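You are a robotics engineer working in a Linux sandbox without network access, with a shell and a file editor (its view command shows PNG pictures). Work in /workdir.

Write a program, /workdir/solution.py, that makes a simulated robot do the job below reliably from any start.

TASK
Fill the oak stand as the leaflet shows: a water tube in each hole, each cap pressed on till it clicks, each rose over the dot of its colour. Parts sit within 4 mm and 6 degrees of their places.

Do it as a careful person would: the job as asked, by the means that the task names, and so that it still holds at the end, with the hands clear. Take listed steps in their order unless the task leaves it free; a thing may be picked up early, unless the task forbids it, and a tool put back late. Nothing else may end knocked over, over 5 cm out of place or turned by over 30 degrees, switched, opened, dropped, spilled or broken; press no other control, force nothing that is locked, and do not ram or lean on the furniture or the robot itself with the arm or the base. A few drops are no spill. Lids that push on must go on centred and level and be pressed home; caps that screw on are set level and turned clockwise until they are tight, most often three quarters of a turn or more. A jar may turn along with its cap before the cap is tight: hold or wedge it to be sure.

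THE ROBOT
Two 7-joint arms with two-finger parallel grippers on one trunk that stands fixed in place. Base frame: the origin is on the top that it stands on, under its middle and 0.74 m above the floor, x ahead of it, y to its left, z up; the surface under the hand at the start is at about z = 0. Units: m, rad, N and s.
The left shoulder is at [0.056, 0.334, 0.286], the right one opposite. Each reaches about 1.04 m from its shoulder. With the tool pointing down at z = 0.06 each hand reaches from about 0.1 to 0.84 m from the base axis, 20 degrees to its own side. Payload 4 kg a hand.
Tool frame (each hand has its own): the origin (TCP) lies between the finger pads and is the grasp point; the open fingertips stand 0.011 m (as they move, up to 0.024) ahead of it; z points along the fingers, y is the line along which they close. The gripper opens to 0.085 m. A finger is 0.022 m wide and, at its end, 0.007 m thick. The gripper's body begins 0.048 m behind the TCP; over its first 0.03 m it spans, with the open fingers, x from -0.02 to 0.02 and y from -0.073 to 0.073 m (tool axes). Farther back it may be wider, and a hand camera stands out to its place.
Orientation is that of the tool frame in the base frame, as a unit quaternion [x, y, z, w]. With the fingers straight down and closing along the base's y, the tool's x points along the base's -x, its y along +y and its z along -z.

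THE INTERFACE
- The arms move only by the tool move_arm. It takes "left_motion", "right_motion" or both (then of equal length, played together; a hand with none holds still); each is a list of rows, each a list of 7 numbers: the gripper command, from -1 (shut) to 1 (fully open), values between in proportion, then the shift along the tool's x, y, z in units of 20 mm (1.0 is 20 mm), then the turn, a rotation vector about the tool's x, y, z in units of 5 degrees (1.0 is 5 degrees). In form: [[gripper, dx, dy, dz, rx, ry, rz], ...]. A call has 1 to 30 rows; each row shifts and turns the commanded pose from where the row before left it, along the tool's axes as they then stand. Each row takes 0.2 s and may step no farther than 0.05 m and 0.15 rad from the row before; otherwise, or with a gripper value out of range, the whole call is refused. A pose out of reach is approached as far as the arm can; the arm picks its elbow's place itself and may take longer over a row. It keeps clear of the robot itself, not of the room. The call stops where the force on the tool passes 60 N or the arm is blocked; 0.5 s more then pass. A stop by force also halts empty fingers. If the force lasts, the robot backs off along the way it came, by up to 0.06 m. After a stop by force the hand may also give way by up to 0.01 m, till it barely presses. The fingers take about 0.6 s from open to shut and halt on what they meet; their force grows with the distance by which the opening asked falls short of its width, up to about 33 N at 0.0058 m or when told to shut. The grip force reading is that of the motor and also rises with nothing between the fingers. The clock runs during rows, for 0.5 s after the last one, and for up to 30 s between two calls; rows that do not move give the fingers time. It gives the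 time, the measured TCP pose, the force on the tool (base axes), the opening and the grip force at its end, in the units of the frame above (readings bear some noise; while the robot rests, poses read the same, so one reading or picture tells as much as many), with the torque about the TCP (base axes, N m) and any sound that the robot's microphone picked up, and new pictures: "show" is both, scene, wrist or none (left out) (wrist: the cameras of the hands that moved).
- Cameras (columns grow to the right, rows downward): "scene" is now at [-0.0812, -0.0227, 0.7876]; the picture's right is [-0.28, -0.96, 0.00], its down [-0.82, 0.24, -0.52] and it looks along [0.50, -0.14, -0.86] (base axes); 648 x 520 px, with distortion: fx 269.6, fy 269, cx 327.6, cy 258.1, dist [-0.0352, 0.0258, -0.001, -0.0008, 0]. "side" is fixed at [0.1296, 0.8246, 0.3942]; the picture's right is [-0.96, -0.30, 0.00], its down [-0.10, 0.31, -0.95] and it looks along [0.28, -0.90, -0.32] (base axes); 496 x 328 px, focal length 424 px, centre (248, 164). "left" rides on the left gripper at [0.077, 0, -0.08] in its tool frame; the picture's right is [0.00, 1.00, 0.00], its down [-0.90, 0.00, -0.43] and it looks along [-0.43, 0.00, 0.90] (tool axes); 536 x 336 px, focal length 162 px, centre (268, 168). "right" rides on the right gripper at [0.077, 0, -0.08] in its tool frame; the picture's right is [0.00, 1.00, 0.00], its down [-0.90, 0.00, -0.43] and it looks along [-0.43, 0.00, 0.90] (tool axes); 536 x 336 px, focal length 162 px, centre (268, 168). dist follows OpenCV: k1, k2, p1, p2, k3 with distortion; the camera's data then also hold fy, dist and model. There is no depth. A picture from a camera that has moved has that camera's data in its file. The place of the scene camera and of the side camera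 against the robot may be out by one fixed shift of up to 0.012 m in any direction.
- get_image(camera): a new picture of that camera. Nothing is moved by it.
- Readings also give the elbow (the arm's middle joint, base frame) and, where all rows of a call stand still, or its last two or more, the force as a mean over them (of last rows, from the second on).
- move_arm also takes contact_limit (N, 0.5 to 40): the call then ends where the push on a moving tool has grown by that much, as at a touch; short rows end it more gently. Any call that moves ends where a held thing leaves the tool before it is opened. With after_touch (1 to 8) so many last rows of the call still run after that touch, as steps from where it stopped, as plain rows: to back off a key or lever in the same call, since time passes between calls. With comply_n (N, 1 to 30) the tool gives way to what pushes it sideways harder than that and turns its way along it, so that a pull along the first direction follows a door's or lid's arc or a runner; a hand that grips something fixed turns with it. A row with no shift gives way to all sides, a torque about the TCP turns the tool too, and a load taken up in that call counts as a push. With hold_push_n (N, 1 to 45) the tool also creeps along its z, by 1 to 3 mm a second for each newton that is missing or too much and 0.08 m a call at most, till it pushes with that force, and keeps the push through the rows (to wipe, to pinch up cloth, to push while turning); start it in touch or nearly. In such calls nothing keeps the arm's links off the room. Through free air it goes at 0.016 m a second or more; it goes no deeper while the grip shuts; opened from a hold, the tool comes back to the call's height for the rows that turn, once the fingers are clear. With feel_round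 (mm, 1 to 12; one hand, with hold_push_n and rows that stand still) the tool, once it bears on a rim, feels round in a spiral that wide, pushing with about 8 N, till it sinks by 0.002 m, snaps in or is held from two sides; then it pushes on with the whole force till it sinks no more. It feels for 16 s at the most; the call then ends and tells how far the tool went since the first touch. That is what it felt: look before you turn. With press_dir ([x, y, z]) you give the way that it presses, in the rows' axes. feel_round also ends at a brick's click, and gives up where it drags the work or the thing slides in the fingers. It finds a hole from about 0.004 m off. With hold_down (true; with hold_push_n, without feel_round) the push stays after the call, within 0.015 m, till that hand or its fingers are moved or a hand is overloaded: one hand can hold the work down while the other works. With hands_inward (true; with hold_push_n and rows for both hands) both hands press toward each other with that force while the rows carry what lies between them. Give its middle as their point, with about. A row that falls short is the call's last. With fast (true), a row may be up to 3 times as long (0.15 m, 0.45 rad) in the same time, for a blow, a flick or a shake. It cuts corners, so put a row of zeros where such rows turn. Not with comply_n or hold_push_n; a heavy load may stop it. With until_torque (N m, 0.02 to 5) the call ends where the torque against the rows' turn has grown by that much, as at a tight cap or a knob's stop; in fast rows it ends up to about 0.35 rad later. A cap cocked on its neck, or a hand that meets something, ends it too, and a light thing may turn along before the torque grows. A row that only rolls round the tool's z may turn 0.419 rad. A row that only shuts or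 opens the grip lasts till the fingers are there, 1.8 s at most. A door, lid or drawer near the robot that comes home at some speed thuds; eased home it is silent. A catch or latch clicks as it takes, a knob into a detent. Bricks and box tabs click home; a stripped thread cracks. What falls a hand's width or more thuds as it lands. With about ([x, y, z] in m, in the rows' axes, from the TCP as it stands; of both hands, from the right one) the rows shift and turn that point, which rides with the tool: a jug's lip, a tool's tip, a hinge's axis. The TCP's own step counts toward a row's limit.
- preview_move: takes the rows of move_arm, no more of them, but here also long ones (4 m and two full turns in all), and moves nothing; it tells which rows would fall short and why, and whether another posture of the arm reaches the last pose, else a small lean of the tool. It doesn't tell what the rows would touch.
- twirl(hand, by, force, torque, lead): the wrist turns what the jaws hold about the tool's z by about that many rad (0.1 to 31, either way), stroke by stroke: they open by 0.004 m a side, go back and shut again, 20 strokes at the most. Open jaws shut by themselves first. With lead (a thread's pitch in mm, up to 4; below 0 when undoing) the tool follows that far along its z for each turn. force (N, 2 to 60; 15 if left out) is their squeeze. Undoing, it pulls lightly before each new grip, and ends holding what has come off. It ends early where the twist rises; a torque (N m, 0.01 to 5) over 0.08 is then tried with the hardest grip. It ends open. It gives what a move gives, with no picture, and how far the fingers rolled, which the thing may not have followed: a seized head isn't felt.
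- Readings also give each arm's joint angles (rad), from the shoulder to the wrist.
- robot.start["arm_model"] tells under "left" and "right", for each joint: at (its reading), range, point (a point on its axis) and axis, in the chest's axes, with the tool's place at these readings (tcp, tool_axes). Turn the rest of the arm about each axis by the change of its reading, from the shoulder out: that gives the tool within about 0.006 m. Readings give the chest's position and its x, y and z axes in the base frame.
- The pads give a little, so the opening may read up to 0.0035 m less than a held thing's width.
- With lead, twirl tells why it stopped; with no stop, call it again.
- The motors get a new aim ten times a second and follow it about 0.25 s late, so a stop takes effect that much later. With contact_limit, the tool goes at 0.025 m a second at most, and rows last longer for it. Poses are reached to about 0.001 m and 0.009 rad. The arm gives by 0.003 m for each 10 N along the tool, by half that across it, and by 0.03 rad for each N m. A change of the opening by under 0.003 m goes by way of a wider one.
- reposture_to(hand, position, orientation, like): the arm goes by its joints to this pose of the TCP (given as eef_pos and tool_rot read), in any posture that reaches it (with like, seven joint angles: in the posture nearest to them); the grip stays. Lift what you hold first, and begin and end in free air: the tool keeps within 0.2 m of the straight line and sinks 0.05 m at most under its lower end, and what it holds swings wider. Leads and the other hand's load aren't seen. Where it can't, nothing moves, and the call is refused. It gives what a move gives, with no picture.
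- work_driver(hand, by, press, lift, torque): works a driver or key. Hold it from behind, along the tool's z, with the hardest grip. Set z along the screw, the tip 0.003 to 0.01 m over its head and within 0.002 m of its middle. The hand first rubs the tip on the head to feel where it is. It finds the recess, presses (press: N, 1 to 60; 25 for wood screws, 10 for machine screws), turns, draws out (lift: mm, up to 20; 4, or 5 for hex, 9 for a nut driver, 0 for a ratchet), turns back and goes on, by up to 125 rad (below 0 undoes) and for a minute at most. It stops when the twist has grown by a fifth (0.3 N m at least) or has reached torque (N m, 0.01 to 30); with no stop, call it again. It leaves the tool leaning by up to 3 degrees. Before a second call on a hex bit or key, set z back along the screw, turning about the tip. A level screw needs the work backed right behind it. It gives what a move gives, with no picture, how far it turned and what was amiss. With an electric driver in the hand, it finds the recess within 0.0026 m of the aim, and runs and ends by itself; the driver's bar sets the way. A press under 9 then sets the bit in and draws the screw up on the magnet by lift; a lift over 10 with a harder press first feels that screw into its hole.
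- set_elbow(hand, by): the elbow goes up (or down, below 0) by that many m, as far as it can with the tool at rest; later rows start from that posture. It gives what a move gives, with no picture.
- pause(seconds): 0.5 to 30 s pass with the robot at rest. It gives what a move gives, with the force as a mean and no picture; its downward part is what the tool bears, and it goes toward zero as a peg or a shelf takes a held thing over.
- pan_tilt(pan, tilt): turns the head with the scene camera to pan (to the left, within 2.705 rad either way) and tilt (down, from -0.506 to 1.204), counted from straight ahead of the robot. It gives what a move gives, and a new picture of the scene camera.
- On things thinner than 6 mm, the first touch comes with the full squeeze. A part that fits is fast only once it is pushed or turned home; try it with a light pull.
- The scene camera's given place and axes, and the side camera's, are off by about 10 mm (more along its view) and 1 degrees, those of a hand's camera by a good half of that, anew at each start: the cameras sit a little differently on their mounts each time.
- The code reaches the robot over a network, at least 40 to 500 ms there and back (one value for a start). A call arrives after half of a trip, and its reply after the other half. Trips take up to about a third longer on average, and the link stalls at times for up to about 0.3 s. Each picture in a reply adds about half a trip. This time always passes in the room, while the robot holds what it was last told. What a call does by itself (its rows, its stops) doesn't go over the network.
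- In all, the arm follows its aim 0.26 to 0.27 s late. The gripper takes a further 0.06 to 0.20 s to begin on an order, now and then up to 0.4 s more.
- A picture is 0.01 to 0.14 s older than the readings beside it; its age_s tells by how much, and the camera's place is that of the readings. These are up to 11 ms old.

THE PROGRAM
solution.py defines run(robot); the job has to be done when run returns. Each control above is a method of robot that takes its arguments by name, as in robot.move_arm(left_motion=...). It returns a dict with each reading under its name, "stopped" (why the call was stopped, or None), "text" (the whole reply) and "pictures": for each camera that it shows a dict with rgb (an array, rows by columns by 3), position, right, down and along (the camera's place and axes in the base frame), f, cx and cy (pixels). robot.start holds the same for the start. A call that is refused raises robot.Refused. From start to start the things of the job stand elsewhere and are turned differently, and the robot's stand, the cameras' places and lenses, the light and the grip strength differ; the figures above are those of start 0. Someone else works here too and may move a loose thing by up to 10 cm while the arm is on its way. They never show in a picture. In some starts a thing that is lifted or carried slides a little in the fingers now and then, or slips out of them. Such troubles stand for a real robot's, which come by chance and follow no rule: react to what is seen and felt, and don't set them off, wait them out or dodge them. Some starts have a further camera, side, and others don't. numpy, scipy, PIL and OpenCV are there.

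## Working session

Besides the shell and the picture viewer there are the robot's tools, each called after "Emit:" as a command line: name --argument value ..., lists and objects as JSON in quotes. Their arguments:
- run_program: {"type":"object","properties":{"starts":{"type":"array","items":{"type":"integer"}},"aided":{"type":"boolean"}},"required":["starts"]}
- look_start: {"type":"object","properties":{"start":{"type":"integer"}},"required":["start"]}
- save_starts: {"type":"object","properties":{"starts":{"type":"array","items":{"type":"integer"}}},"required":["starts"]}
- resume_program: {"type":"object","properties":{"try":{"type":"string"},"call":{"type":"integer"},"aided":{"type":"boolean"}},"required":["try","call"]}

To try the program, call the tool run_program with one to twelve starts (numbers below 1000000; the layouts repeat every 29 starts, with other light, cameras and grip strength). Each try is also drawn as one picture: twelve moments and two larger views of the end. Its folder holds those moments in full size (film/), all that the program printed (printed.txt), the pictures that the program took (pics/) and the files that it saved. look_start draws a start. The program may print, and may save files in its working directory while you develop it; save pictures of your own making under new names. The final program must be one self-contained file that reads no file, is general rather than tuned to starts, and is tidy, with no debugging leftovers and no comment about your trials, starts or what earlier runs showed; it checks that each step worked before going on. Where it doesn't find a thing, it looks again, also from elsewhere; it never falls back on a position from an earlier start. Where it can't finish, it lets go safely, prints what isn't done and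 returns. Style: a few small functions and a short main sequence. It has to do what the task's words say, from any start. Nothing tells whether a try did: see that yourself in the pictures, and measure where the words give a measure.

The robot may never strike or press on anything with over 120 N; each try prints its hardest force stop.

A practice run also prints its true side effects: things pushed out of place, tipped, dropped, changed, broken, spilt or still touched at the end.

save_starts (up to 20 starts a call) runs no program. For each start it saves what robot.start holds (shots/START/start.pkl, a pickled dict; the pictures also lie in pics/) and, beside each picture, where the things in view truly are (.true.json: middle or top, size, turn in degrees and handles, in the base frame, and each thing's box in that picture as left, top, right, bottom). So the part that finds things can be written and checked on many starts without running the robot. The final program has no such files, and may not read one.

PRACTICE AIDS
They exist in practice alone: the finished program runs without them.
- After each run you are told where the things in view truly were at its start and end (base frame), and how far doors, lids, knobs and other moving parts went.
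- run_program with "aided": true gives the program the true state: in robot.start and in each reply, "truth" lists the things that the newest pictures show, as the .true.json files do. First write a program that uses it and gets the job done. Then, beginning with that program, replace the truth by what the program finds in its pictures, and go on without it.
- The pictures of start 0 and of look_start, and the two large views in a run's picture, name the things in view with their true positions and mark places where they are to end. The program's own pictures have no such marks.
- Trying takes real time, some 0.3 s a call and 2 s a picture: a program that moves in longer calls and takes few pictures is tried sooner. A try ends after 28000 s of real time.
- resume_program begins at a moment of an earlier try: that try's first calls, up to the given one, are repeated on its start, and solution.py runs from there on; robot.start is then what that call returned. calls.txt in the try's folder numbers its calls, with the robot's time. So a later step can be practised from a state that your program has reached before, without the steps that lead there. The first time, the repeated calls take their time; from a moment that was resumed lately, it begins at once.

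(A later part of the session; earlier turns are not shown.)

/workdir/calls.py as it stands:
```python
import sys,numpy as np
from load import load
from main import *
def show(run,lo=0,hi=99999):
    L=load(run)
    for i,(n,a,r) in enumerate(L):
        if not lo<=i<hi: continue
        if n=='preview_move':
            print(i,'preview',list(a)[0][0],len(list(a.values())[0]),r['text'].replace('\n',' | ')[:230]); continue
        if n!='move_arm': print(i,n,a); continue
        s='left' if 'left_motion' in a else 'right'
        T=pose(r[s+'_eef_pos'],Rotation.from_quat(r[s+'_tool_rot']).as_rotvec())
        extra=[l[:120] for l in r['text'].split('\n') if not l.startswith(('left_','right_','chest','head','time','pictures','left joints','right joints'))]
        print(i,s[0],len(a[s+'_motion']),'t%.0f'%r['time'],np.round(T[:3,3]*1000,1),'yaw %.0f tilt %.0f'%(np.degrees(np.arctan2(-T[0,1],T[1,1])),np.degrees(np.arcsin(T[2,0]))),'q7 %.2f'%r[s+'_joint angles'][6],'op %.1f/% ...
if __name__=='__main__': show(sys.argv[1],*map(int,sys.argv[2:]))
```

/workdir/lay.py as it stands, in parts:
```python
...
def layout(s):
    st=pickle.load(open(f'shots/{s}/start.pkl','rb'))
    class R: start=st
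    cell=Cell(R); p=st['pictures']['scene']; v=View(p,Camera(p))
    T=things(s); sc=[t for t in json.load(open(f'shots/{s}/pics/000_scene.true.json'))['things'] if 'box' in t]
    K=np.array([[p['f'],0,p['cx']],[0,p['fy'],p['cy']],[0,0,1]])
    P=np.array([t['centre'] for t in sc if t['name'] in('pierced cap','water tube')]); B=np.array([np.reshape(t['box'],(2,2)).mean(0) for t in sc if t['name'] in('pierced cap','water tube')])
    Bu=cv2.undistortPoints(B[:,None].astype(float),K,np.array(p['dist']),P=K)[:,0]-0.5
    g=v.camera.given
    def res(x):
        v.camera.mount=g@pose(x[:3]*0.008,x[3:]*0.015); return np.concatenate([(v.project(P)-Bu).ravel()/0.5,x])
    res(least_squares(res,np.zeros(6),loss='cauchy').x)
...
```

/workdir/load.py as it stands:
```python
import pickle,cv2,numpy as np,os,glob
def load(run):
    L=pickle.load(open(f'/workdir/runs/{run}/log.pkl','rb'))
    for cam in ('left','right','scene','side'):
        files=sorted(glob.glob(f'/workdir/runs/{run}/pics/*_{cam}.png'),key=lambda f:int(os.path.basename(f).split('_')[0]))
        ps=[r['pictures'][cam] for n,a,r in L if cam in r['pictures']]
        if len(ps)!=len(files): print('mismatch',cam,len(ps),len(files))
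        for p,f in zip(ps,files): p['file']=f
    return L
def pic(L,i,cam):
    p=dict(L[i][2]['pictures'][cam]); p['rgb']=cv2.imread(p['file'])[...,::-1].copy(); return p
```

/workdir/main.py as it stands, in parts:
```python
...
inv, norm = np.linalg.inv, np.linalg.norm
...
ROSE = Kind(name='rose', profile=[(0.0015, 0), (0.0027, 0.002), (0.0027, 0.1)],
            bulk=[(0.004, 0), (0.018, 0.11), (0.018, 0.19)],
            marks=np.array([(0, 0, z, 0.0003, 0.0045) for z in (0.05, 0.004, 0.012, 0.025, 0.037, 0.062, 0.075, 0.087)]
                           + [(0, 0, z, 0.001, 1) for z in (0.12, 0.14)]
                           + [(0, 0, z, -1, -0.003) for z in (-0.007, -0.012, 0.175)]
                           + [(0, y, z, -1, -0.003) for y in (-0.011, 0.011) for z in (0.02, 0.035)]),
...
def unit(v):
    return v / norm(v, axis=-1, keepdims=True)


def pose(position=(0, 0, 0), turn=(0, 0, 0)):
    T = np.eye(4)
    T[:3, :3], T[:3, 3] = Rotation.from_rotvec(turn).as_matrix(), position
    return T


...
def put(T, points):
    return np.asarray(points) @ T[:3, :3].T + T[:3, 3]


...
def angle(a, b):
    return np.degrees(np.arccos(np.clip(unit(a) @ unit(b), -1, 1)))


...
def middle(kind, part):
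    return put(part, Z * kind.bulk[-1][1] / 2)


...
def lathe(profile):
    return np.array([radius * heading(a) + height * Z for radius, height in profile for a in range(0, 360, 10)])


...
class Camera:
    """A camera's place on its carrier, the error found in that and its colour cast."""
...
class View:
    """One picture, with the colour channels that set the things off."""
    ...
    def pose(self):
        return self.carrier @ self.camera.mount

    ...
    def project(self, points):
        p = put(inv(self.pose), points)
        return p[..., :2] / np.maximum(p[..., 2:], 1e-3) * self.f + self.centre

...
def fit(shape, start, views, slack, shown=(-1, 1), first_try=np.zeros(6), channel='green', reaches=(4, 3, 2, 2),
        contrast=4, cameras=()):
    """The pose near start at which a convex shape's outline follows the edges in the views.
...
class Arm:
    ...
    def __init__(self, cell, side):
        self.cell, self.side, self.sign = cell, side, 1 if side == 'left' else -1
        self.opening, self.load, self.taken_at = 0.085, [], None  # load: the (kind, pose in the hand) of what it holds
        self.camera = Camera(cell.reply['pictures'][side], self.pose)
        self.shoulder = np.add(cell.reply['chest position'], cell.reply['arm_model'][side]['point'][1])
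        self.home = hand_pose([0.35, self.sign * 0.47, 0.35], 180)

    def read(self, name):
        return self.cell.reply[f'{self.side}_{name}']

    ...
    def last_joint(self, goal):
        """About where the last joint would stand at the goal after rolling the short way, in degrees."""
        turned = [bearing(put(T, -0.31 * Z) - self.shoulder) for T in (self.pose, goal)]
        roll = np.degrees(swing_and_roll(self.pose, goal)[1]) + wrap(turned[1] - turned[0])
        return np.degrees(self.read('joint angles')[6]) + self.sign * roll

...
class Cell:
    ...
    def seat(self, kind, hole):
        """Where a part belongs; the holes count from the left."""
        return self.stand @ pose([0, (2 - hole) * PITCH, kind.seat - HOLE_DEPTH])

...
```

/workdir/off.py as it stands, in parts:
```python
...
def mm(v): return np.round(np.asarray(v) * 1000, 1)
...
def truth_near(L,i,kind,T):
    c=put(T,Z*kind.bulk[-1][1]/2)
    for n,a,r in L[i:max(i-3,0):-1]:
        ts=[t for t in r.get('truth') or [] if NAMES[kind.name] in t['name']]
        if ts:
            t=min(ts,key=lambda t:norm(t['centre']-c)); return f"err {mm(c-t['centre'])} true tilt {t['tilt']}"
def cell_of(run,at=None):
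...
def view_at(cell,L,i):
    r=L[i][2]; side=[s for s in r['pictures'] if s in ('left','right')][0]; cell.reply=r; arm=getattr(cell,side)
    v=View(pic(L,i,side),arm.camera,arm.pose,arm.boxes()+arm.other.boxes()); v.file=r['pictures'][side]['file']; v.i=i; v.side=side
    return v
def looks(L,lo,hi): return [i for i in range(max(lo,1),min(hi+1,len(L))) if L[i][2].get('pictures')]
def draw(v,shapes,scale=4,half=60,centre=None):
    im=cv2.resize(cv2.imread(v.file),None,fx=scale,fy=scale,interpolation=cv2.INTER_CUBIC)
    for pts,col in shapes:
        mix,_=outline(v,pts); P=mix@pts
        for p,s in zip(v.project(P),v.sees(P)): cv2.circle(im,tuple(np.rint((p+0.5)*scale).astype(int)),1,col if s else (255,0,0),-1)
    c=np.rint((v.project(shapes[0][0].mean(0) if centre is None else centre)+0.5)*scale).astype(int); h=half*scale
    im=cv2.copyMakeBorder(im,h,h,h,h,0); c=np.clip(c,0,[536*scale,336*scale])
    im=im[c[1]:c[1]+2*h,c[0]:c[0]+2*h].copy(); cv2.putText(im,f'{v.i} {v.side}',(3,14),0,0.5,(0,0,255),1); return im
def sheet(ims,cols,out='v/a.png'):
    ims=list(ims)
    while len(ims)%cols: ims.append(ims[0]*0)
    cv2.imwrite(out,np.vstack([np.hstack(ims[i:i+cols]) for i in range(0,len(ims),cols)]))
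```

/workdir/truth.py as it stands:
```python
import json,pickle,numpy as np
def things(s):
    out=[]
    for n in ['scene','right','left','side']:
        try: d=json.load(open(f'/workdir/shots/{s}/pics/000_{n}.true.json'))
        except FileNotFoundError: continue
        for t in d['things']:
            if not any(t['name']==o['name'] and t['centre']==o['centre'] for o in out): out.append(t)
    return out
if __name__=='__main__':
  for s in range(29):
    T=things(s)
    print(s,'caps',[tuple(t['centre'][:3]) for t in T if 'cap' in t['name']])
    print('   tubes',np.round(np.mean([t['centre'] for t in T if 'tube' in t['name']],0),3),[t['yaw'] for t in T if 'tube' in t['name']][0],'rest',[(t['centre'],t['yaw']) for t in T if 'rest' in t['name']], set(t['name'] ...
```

View /workdir/v/a.png

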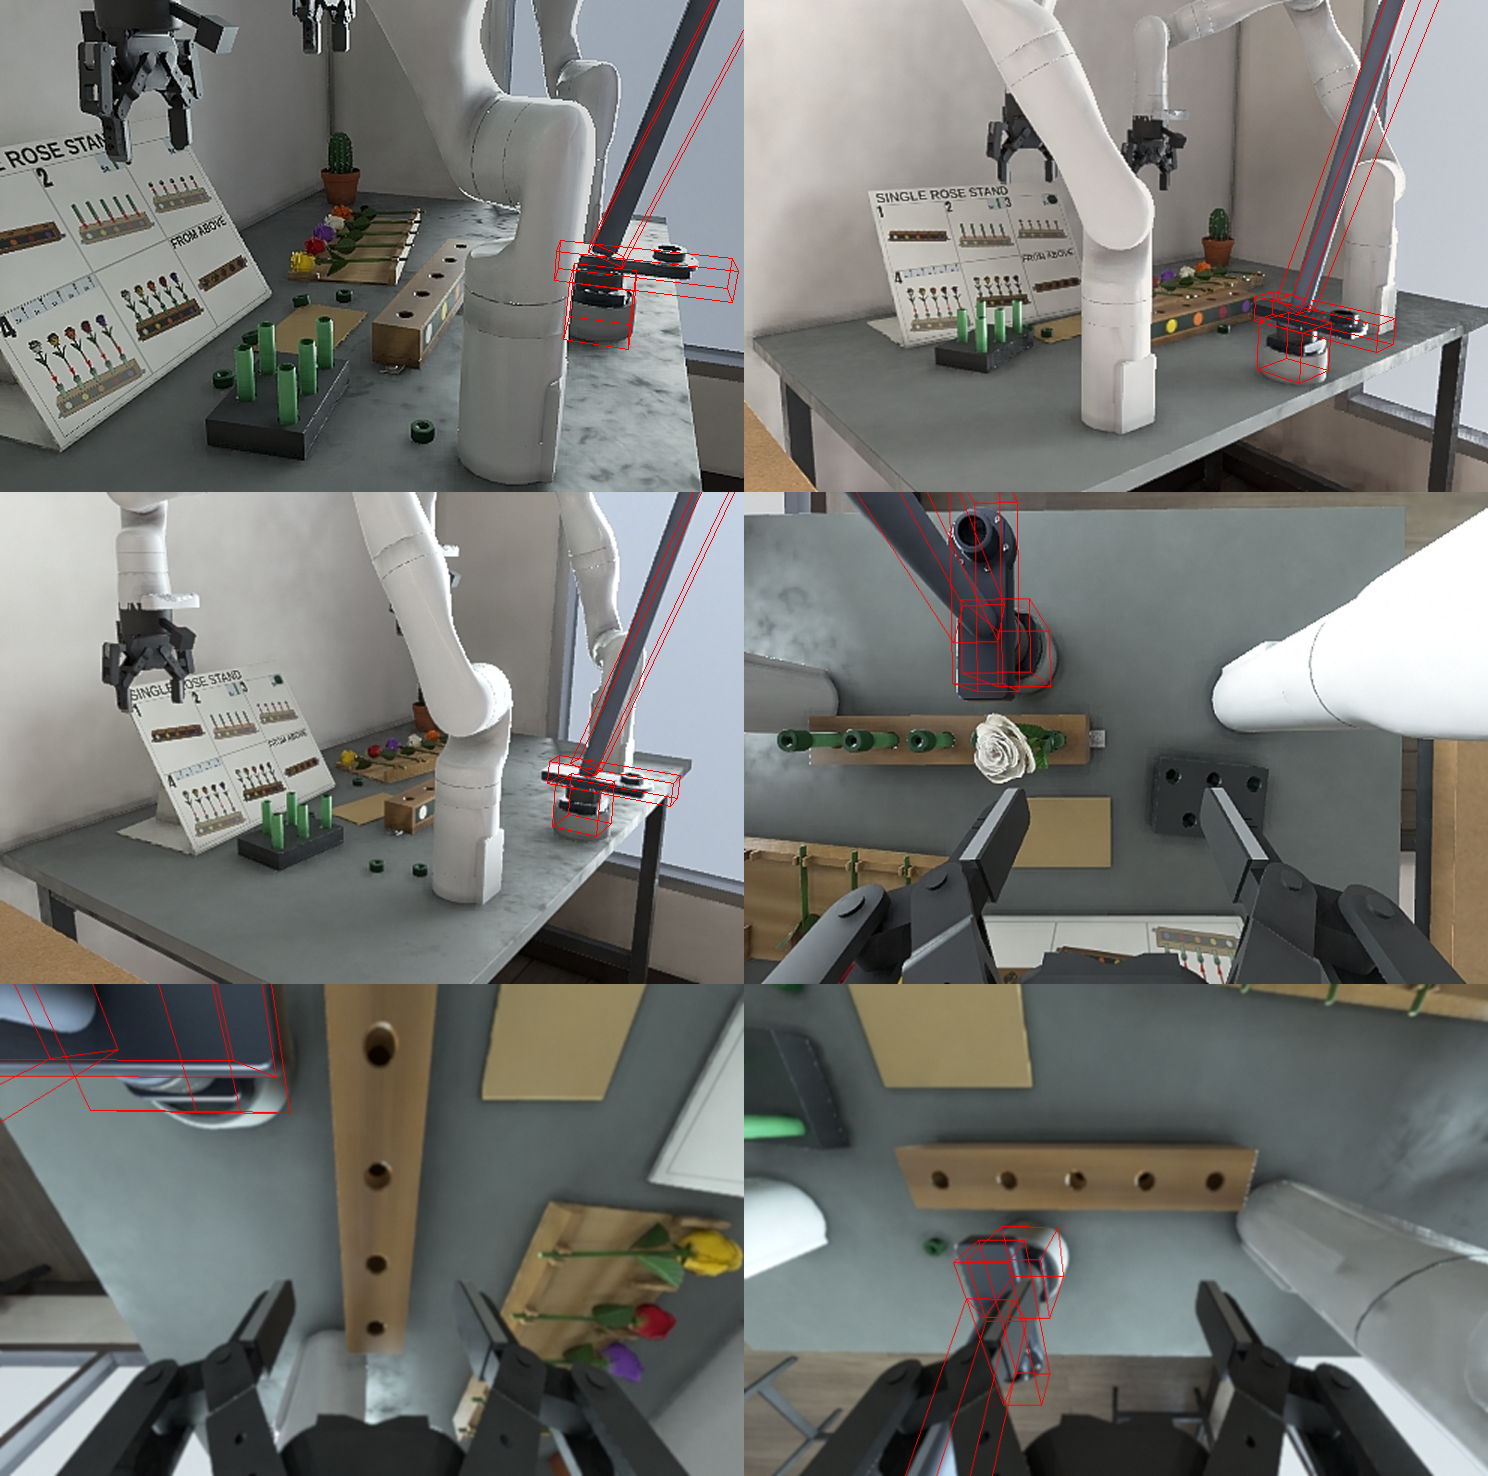

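```bash
cd /workdir && python3 - <<'E'
from lay import *
ims=[]
D=pickle.load(open('lay.pkl','rb'))
for s in (0,6,8,9,14,15,20,22,26,27,3,11):
    p=pickle.load(open(f'shots/{s}/start.pkl','rb'))['pictures']['scene']; v=View(p,Camera(p))
    S=D[s]['stand'][:3,3]
    x,y=np.meshgrid(np.arange(0.6,-0.1,-0.003),np.arange(0.1,-0.8,-0.003),indexing='ij')
    G=np.dstack([x+S[0],y+S[1],x*0])
    px=v.project(G)-v.centre; n=px/v.f; r2=(n**2).sum(-1,keepdims=True); px=n*(1+p['dist'][0]*r2+p['dist'][1]*r2**2)*v.f+v.centre
    im=cv2.remap(p['rgb'][...,::-1].copy(),px[...,0].astype('f4'),px[...,1].astype('f4'),1)
    for k in range(0,9): cv2.line(im,(int(k*33.33),0),(int(k*33.33),5),(0,0,255))
    cv2.circle(im,(int((0.1+0.55)/0.003),int((0.6-0.4)/0.003)),16,(0,0,255)); cv2.putText(im,str(s),(5,20),0,0.5,(0,0,255))
    ims.append(im)
sheet(ims,4)
E
```

```text
(no output)
```

View /workdir/v/a.png

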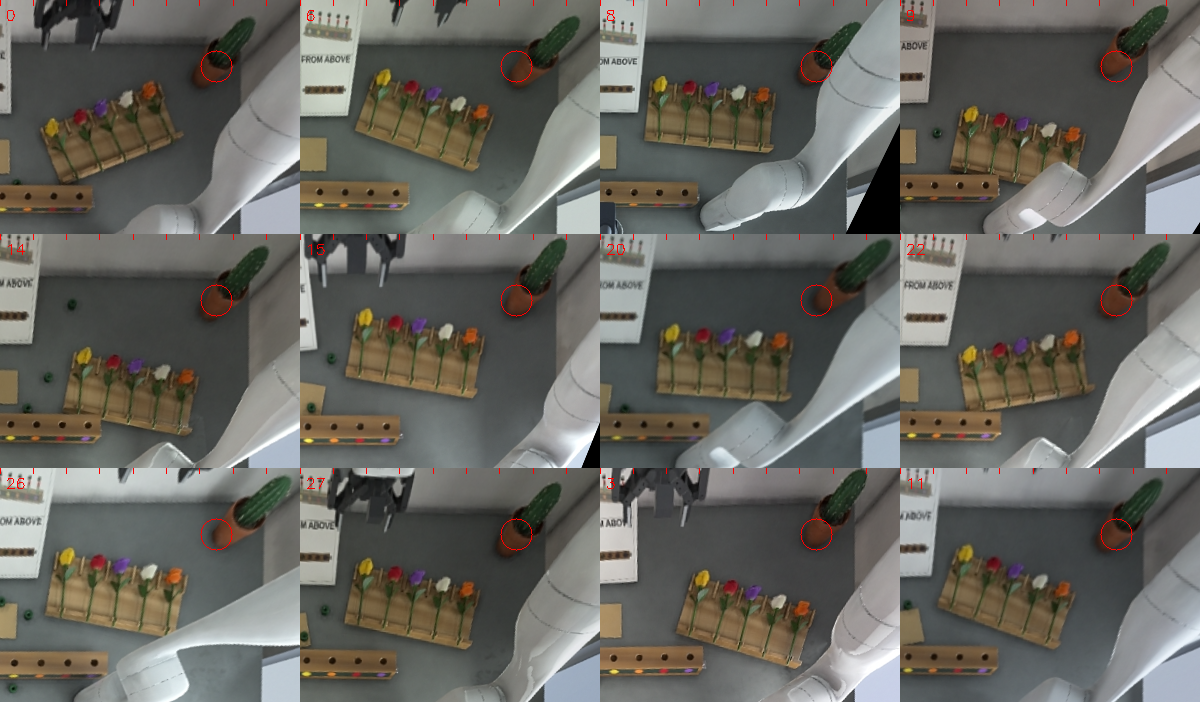

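```bash
cd /workdir && awk '$1>=295 && $1<=335' runs/025_start8/out.txt | cut -c1-200; python3 calls.py 025_start8 300 308 | cut -c1-170; awk '$1>=60 && $1<=200' runs/025_start1/out.txt | cut -c1-190 | grep -v "carried\|watch\|STATE"
```

```text
295   seated cap [-1.9 -0.5  0.7] [1.] err [-0.9 -0.2  0.2] true tilt 0
295   is_seated True err [ 1.   0.3 -0.5] true tilt 0
295 STATE [2, 2, 1, 1, 1] t=490 cpu 44
299 PICK cap 2 right (0, 0) [320.  245.    1.5] lean 0.0@0 t=497
300   measure cap [324.5 244.3   1.5] lean 0.0@0 moved [ 4.5 -0.7  0. ] turned 0.0 [0.92] err [ 0.5 -0.7  1. ] true tilt 0
302   measure cap [325.2 244.2  -0.8] lean 0.0@0 moved [ 0.7 -0.1 -2.3] turned 0.0 [0.92 0.94] err [ 1.2 -0.8 -1.3] true tilt 0
302   hollow 1.01
307 SETBACK the cap did not come up
329 STOCK 6 r[365, -155, 26]1/0.12 r[352, -306, 26]4/0.11 r[357, -236, 26]3/0.01 r[347, -383, 26]0/0.23 r[340, -456, 26]2/0.14 c[293, 155, 8] c[10, 135, 8] c[60, 405, 8]
333 PICK cap 2 left (15, 0) [292.5 155.    1.5] lean 0.0@0 t=564
334   measure cap [294.5 159.9   1.5] lean 0.0@0 moved [2.  4.9 0. ] turned 0.0 [1.] err [ 0.5 -0.1  1. ] true tilt 0
300 r 1 t498 [321.  280.3 126.8] yaw -0 tilt -0 q7 1.75 op 85.0/0.1 F [-0.9, -0.6, 0.1] ['341_right'] 
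301 r 4 t500 [324.3 244.1  62.5] yaw 0 tilt 0 q7 1.71 op 40.9/0.0 F [0.1, 0.3, -0.6]  
302 r 1 t501 [324.  244.6  62.9] yaw -0 tilt 0 q7 1.71 op 40.9/0.0 F [-0.2, 0.2, 0.0] ['343_right'] 
303 r 1 t502 [324.6 243.9  55.4] yaw -0 tilt -0 q7 1.70 op 40.9/0.1 F [-0.4, -1.0, -0.5]  
304 r 7 t504 [325.1 242.9  25.9] yaw -0 tilt -0 q7 1.69 op 40.9/0.1 F [-0.5, -0.9, 0.3]  
305 r 2 t505 [324.9 243.1  25.8] yaw -0 tilt -0 q7 1.69 op 0.0/15.6 F [0.2, -0.3, -0.4]  
306 r 2 t507 [324.9 243.1  25.8] yaw -0 tilt -0 q7 1.69 op 39.8/0.1 F [-0.4, -0.3, 0.0]  
307 r 6 t509 [324.5 243.2  85.9] yaw -0 tilt -0 q7 1.71 op 39.8/0.0 F [-0.2, 0.4, -0.7]  
67 CALIB [0.93 0.   0.99 0.   0.   1.   0.99 0.97 1.   0.99 1.   1.   0.91 1.   1.   0.96 0.99 0.41] [(array([ 3.7,  0.4, -0. ]), array([ 0.06, -0.35, -0.02])), (array([ 2.4, -0.5, -2.3]), a
67 STOCK 6 t[273, 280, 45] t[325, 312, 45] t[268, 337, 45] t[320, 367, 45] t[255, 395, 45] r[401, -143, 26]3/0.02 r[446, -358, 26]2/0.14 r[429, -288, 26]0/0.25 r[411, -213, 26]4/0.01 r[386, 
67 STAND [214.9  20.3  52. ] lean 0.0@0 [[0.04, -0.01, -0.02], [0.49, 0.32, -0.81], [0.72, -0.03, -0.69], [0.81, -0.48, -0.33], [-0.0, -0.71, 0.71]]
72 PICK tube 0 right (0, 0) [272.5 280.    5. ] lean 0.0@0 t=167
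73   measure tube [269.9 279.6   5. ] lean 0.0@0 moved [-2.6 -0.4  0. ] turned 0.0 [1.] err [-0.1  0.6  0. ] true tilt 0
75   measure tube [270.5 279.1   4.4] lean 0.0@0 moved [ 0.6 -0.4 -0.6] turned 0.0 [1. 1.] err [ 0.5  0.1 -0.6] true tilt 0
79   picked 16.6 32.5
85   measure tube [211.7 162.1  98.4] lean 2.7@37 moved [0.8 0.  2.1] turned 2.6 [0.49 0.88] err [ 0.2 -0.8  1.4] true tilt 1
89   measure tube [211.9 161.8  98.3] lean 2.9@41 moved [1.  0.1 2. ] turned 2.8 [0.46 0.88] err [ 0.4 -0.8  1.2] true tilt 1
94     . move_arm ["stopped in row 4 (right hand): the force on the tool changed by as much as was asked; the commanded pose now lies on the row's line, as far along as t"]
95     . move_arm ["stopped in row 3 (right hand): the force on the tool changed by as much as was asked; the commanded pose now lies on the row's line, as far along as t"]
95   push False foot [ 0.2  0.5 -3.3] F [-0.9, -0.2, 1.4]
100   measure tube [216.8 166.2  96.8] lean 2.3@-148 moved [-1.4  0.1  0.2] turned 2.3 [0.55 0.96] err [-0.6  0.4  1.8] true tilt 3
105   push True foot [  0.2  -0.7 -38.9] F [-0.5, -0.7, 4.9]
109   measure tube [217.7 165.5  11. ] lean 9.4@-144 moved [ 0.4 -0.7 -1.3] turned 9.4 [0.89] err [-2.6 -3.3 -1.5] true tilt 0
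109   seated tube [-7.5 -6.5 -2.1] [0.89] err [-2.6 -3.3 -1.5] true tilt 0
109   is_seated True err [-0.3 -0.7  0. ] true tilt 0
114 PICK tube 1 left (45, 0) [325.  312.5   5. ] lean 0.0@0 t=232
115   measure tube [321.8 312.3   5. ] lean 0.0@0 moved [-3.2 -0.2  0. ] turned 0.0 [1.] err [-1.2 -0.7  0. ] true tilt 0
117   measure tube [321.9 312.2   5.6] lean 0.0@0 moved [ 0.1 -0.1  0.6] turned 0.0 [1. 1.] err [-1.1 -0.8  0.6] true tilt 0
121   picked 16.9 32.7
133   measure tube [218.1  89.9  98.2] lean 0.6@28 moved [ 1.6 -0.3 -0.1] turned 0.5 [0.51 0.7 ] err [-0.6 -1.   0.2] true tilt 0
136     . move_arm ["stopped in row 10 (left hand): the force on the tool changed by as much as was asked; the commanded pose now lies on the row's line, as far along as t"]
136   push True foot [ -0.1   0.7 -39.4] F [-0.5, -0.6, 1.1]
140   measure tube [213.6  92.6  12.8] lean 1.1@-35 moved [-0.9  0.1  0.8] turned 1.1 [0.86] err [-0.8 -0.8  0.8] true tilt 0
140   seated tube [ 0.1 -0.6  0.8] [0.86] err [-0.8 -0.8  0.8] true tilt 0
140   is_seated True err [-0.2 -0.7  0. ] true tilt 0
152 PICK tube 2 right (30, -15) [267.5 337.5   5. ] lean 0.0@0 t=290
153   measure tube [263.9 334.6   5. ] lean 0.0@0 moved [-3.6 -2.9  0. ] turned 0.0 [1.] err [-0.1 -0.4  0. ] true tilt 0
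155   measure tube [263.5 334.1   6.1] lean 0.0@0 moved [-0.4 -0.5  1.1] turned 0.0 [1.   0.87] err [-0.5 -0.9  1.1] true tilt 0
159   picked 16.0 32.8
165   measure tube [219.   19.1  95.8] lean 0.8@4 moved [ 1.1 -0.8  0.5] turned 1.0 [0.54 0.96] err [ 0.5 -0.9  1.8] true tilt 1
170     . move_arm ["stopped in row 4 (right hand): the force on the tool changed by as much as was asked; the commanded pose now lies on the row's line, as far along as t"]
170   push False foot [ 0.2 -0.  -2.9] F [-0.2, 0.3, -1.0]
175   measure tube [214.9  18.8  96.3] lean 0.8@59 moved [ 0.3 -0.1 -0.2] turned 0.6 [0.63 0.95] err [ 0.2 -1.7  1.2] true tilt 1
180     . move_arm ["stopped in row 4 (right hand): the force on the tool changed by as much as was asked; the commanded pose now lies on the row's line, as far along as t"]
180   push False foot [ 1.3 -0.7 -2.5] F [-1.0, 0.1, 0.0]
185   measure tube [216.2  21.9  98.2] lean 1.3@-138 moved [-1.5  0.3  0.6] turned 1.5 [0.36 0.9 ] err [-0.5 -0.7  2.2] true tilt 1
189   measure tube [216.   20.   97.8] lean 0.7@92 moved [-0.6  0.3  0.2] turned 0.5 [0.65 0.96] err [-0.  -1.5  1.8] true tilt 1
194     . move_arm ["stopped in row 5 (right hand): the force on the tool changed by as much as was asked; the commanded pose now lies on the row's line, as far along as t"]
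194   push False foot [ 0.8 -1.2 -2.7] F [0.2, -0.6, -0.3]
199   measure tube [213.7  19.4  95. ] lean 1.7@17 moved [0.5 0.2 0.1] turned 2.0 [0.54 0.88] err [-1.2 -1.3  1. ] true tilt 2
```

```bash
cd /workdir && grep -h "  push" runs/025*/out.txt runs/02[0-3]*/out.txt | awk '{print $3}' | sort | uniq -c; for r in 025_start1 025_start8 025_start9 025_start15; do echo == $r; grep -B7 "push False" runs/$r/out.txt | grep "measure cap\|seated tube\|push False\|measure rose" | cut -c1-170 | tail -22; done; python3 - <<'E'
import pickle
L=pickle.load(open('/workdir/runs/025_start1/log.pkl','rb'))
for i in (620,640,len(L)-1):
  for n,a,r in L[i:i-8:-1]:
    if r.get('truth'): print(i,[(t['name'][:6],t['centre'],t['tilt']) for t in r['truth'] if abs(t['centre'][0]-0.215)<0.02 and abs(t['centre'][1]-0.092)<0.03]); break
E
```

```text
     32 False
     87 True
== 025_start1
95   push False foot [ 0.2  0.5 -3.3] F [-0.9, -0.2, 1.4]
170   push False foot [ 0.2 -0.  -2.9] F [-0.2, 0.3, -1.0]
180   push False foot [ 1.3 -0.7 -2.5] F [-1.0, 0.1, 0.0]
194   push False foot [ 0.8 -1.2 -2.7] F [0.2, -0.6, -0.3]
202   push False foot [-0.3 -2.  -2.8] F [-1.6, -0.5, 1.0]
338   measure cap [214.3  93.4 136.8] lean 4.7@5 moved [-0.6  0.5  0.8] turned 4.0 [0.82 0.54] err [-0.2  0.5  1.3] true tilt 1
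338   seated tube [-0.2  0.6 -0.4] [0.82 0.88] err [-0.6 -0.8 -0.3] true tilt 0
341   measure cap [215.7  93.1 136.8] lean 1.2@96 moved [ 0.2 -0.1 -0.2] turned 0.6 [0.98 0.62] err [-0.3  0.2  1.3] true tilt 3
341   seated tube [-0.2  0.5  0.1] [0.93 0.83] err [-0.4 -0.4  0.1] true tilt 0
344   push False foot [1.1 1.8 1.5] F [0.5, 0.2, 1.3]
505   measure cap [ 216.4 -124.8  139.3] lean 0.3@45 moved [ 0.8 -0.   0.6] turned 0.4 [0.6  0.77] err [ 0.4 -0.7  1.8] true tilt 0
505   seated tube [ 1.  -0.4 -0.3] [1. 1.] err [-0.6 -1.1 -0.3] true tilt 0
508   push False foot [ 1.7 -0.2  0.7] F [0.0, -0.5, 0.2]
513   measure cap [ 217.8 -121.4  138.5] lean 0.9@-124 moved [-1.   1.6  1.6] turned 1.3 [0.53 0.87] err [1.8 0.5 3. ] true tilt 1
513   seated tube [-0.3 -0.8 -0.6] [1.   0.92] err [ 0.3 -0.7 -0.6] true tilt 0
516   push False foot [ 0.2 -0.6  2.9] F [-0.1, -0.4, -0.3]
== 025_start8
408   measure cap [ 109.7 -225.7  135.5] lean 4.1@-59 moved [ 2.3 -0.9 -1. ] turned 3.9 [0.7  0.91] err [-1.  -1.1 -0.1] true tilt 2
408   seated tube [ 0.3 -2.1 -0.8] [0.9  0.91] err [-0.9 -1.8 -0.8] true tilt 0
411   measure cap [ 117.1 -224.6  135.7] lean 3.0@-143 moved [-1.   0.9 -0.1] turned 3.0 [0.85 0.59] err [-0.1  0.2 -0.8] true tilt 3
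411   seated tube [ 0.2 -1.7 -0.4] [1.   0.93] err [-1.  -1.6 -0.4] true tilt 0
416   push False foot [-0.1 -0.8 -0.1] F [0.8, 0.3, -0.2]
== 025_start9
== 025_start15
620 [('single', [0.216, 0.09, 0.11], 2), ('water ', [0.214, 0.092, 0.052], 0), ('pierce', [0.214, 0.092, 0.09], 0)]
640 [('single', [0.218, 0.099, 0.11], 6), ('water ', [0.215, 0.093, 0.052], 5), ('pierce', [0.217, 0.096, 0.09], 5)]
807 [('single', [0.218, 0.099, 0.11], 6), ('water ', [0.215, 0.093, 0.052], 5), ('pierce', [0.217, 0.096, 0.09], 5)]
```

```bash
cd /workdir && python3 - <<'E'
from off import *
rows=[]
for run in ('025_start1','025_start15','025_start8'):
    L=load(run); cell=cell_of(run)
    for i,(n,a,r) in enumerate(L):
        if n=='move_arm':
            cell.reply=r
            for arm in cell.arms:
                if arm.side+'_motion' in a and len(a[arm.side+'_motion'])>8:
                    T=arm.pose; W=put(T,-0.31*Z); d=norm(W-arm.shoulder); u=(W-arm.shoulder)/d
                    b=np.arccos(np.clip((0.314**2+d*d-0.421**2)/(0.628*d),-1,1)); f=np.cos(b)*u-np.sin(b)*unit(Z-u*u[2])
                    rows.append((angle(f,T[:3,2]),np.degrees(arm.read('joint angles')[5]),run,i,arm.side))
a=np.array([r[:2] for r in rows]); print(len(a),np.percentile(a[:,0]-abs(a[:,1]),[0,5,25,50,75,95,100]))
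for r in sorted(rows)[-14:]: print(round(r[0]),round(r[1]),*r[2:])
print(L[0][2]['arm_model']['left']['range'])
E
```

```text
332 [-43.37 -17.02  -1.35  -0.02   0.44  12.05  43.38]
95 74 025_start15 411 right
96 89 025_start15 536 right
97 79 025_start15 450 right
97 86 025_start15 490 right
98 77 025_start15 401 right
100 84 025_start15 443 right
100 86 025_start1 651 right
103 105 025_start1 789 right
103 93 025_start15 481 right
106 99 025_start15 523 right
114 108 025_start1 616 left
121 105 025_start1 709 left
123 116 025_start1 607 left
127 108 025_start1 700 left
[[-3.05433, 3.05433], [-2.19911, 2.19911], [-3.05433, 3.05433], [0.03491, 2.53073], [-3.05433, 3.05433], [-2.04204, 2.04204], [-3.05433, 3.05433]]
```

```bash
cd /workdir && python3 - <<'E'
from off import *
ims=[]
STEM=lathe([(0.0027,0.08),(0.0027,0.15)])
for run,items in (('025_start15',[(3,540),(3,545),(3,550),(1,456)]),('025_start1',[(0,572),(1,620),(2,664),(3,713)])):
    L=load(run)
    for hole,i in items:
        i=looks(L,i-1,i+2)[0]; cell=cell_of(run,i); v=view_at(cell,L,i); seat=cell.seat(ROSE,hole)
        T,sh=fit(STEM-Z*0.02,seat@pose(Z*0.02),[v],(0.001,0.001,0,0.05,0.05,0),(0.067,0.09),reaches=(8,5,3,2,2)); T=T@pose(-Z*0.02)
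        print(run,i,mm(middle(ROSE,T)-middle(ROSE,seat)),sh,truth_near(L,i,ROSE,T),truth_near(L,i,ROSE,seat))
        ims.append(draw(v,[(put(T,STEM),(0,0,255))],scale=3,half=60))
sheet(ims,4)
E
```

```text
025_start15 540 [ 2.8 -2.6 -0.1] [0.85] err [ 0.8  1.5 -2.1] true tilt 4 err [-2.1  4.1 -2. ] true tilt 4
025_start15 545 [ 1.1 -4.1 -0.1] [0.76] err [-1.  -0.  -2.1] true tilt 4 err [-2.1  4.1 -2. ] true tilt 4
025_start15 550 [-0.2 -3.  -0. ] [0.62] err [-2.3  1.1 -2. ] true tilt 4 err [-2.1  4.1 -2. ] true tilt 4
025_start15 456 [-0.5  0.2 -0. ] [0.7] err [-2.5 -2.8 -1. ] true tilt 2 err [-2.  -2.9 -1. ] true tilt 2
025_start1 572 [ 0.6 -1.5 -0. ] [0.82] err [-0.7  0.8 -2. ] true tilt 1 err [-1.3  2.3 -2. ] true tilt 1
025_start1 620 [-0.5 -1.3 -0. ] [0.64] err [-1.7  1.  -1. ] true tilt 2 err [-1.2  2.3 -1. ] true tilt 2
025_start1 664 [ 0.  -0.1 -0. ] [0.92] err [-2.1 -0.8 -1. ] true tilt 1 err [-2.1 -0.7 -1. ] true tilt 1
025_start1 713 [-2.  -0.3 -0. ] [0.54] err [-3.  2. -1.] true tilt 2 err [-1.   2.3 -1. ] true tilt 2
```

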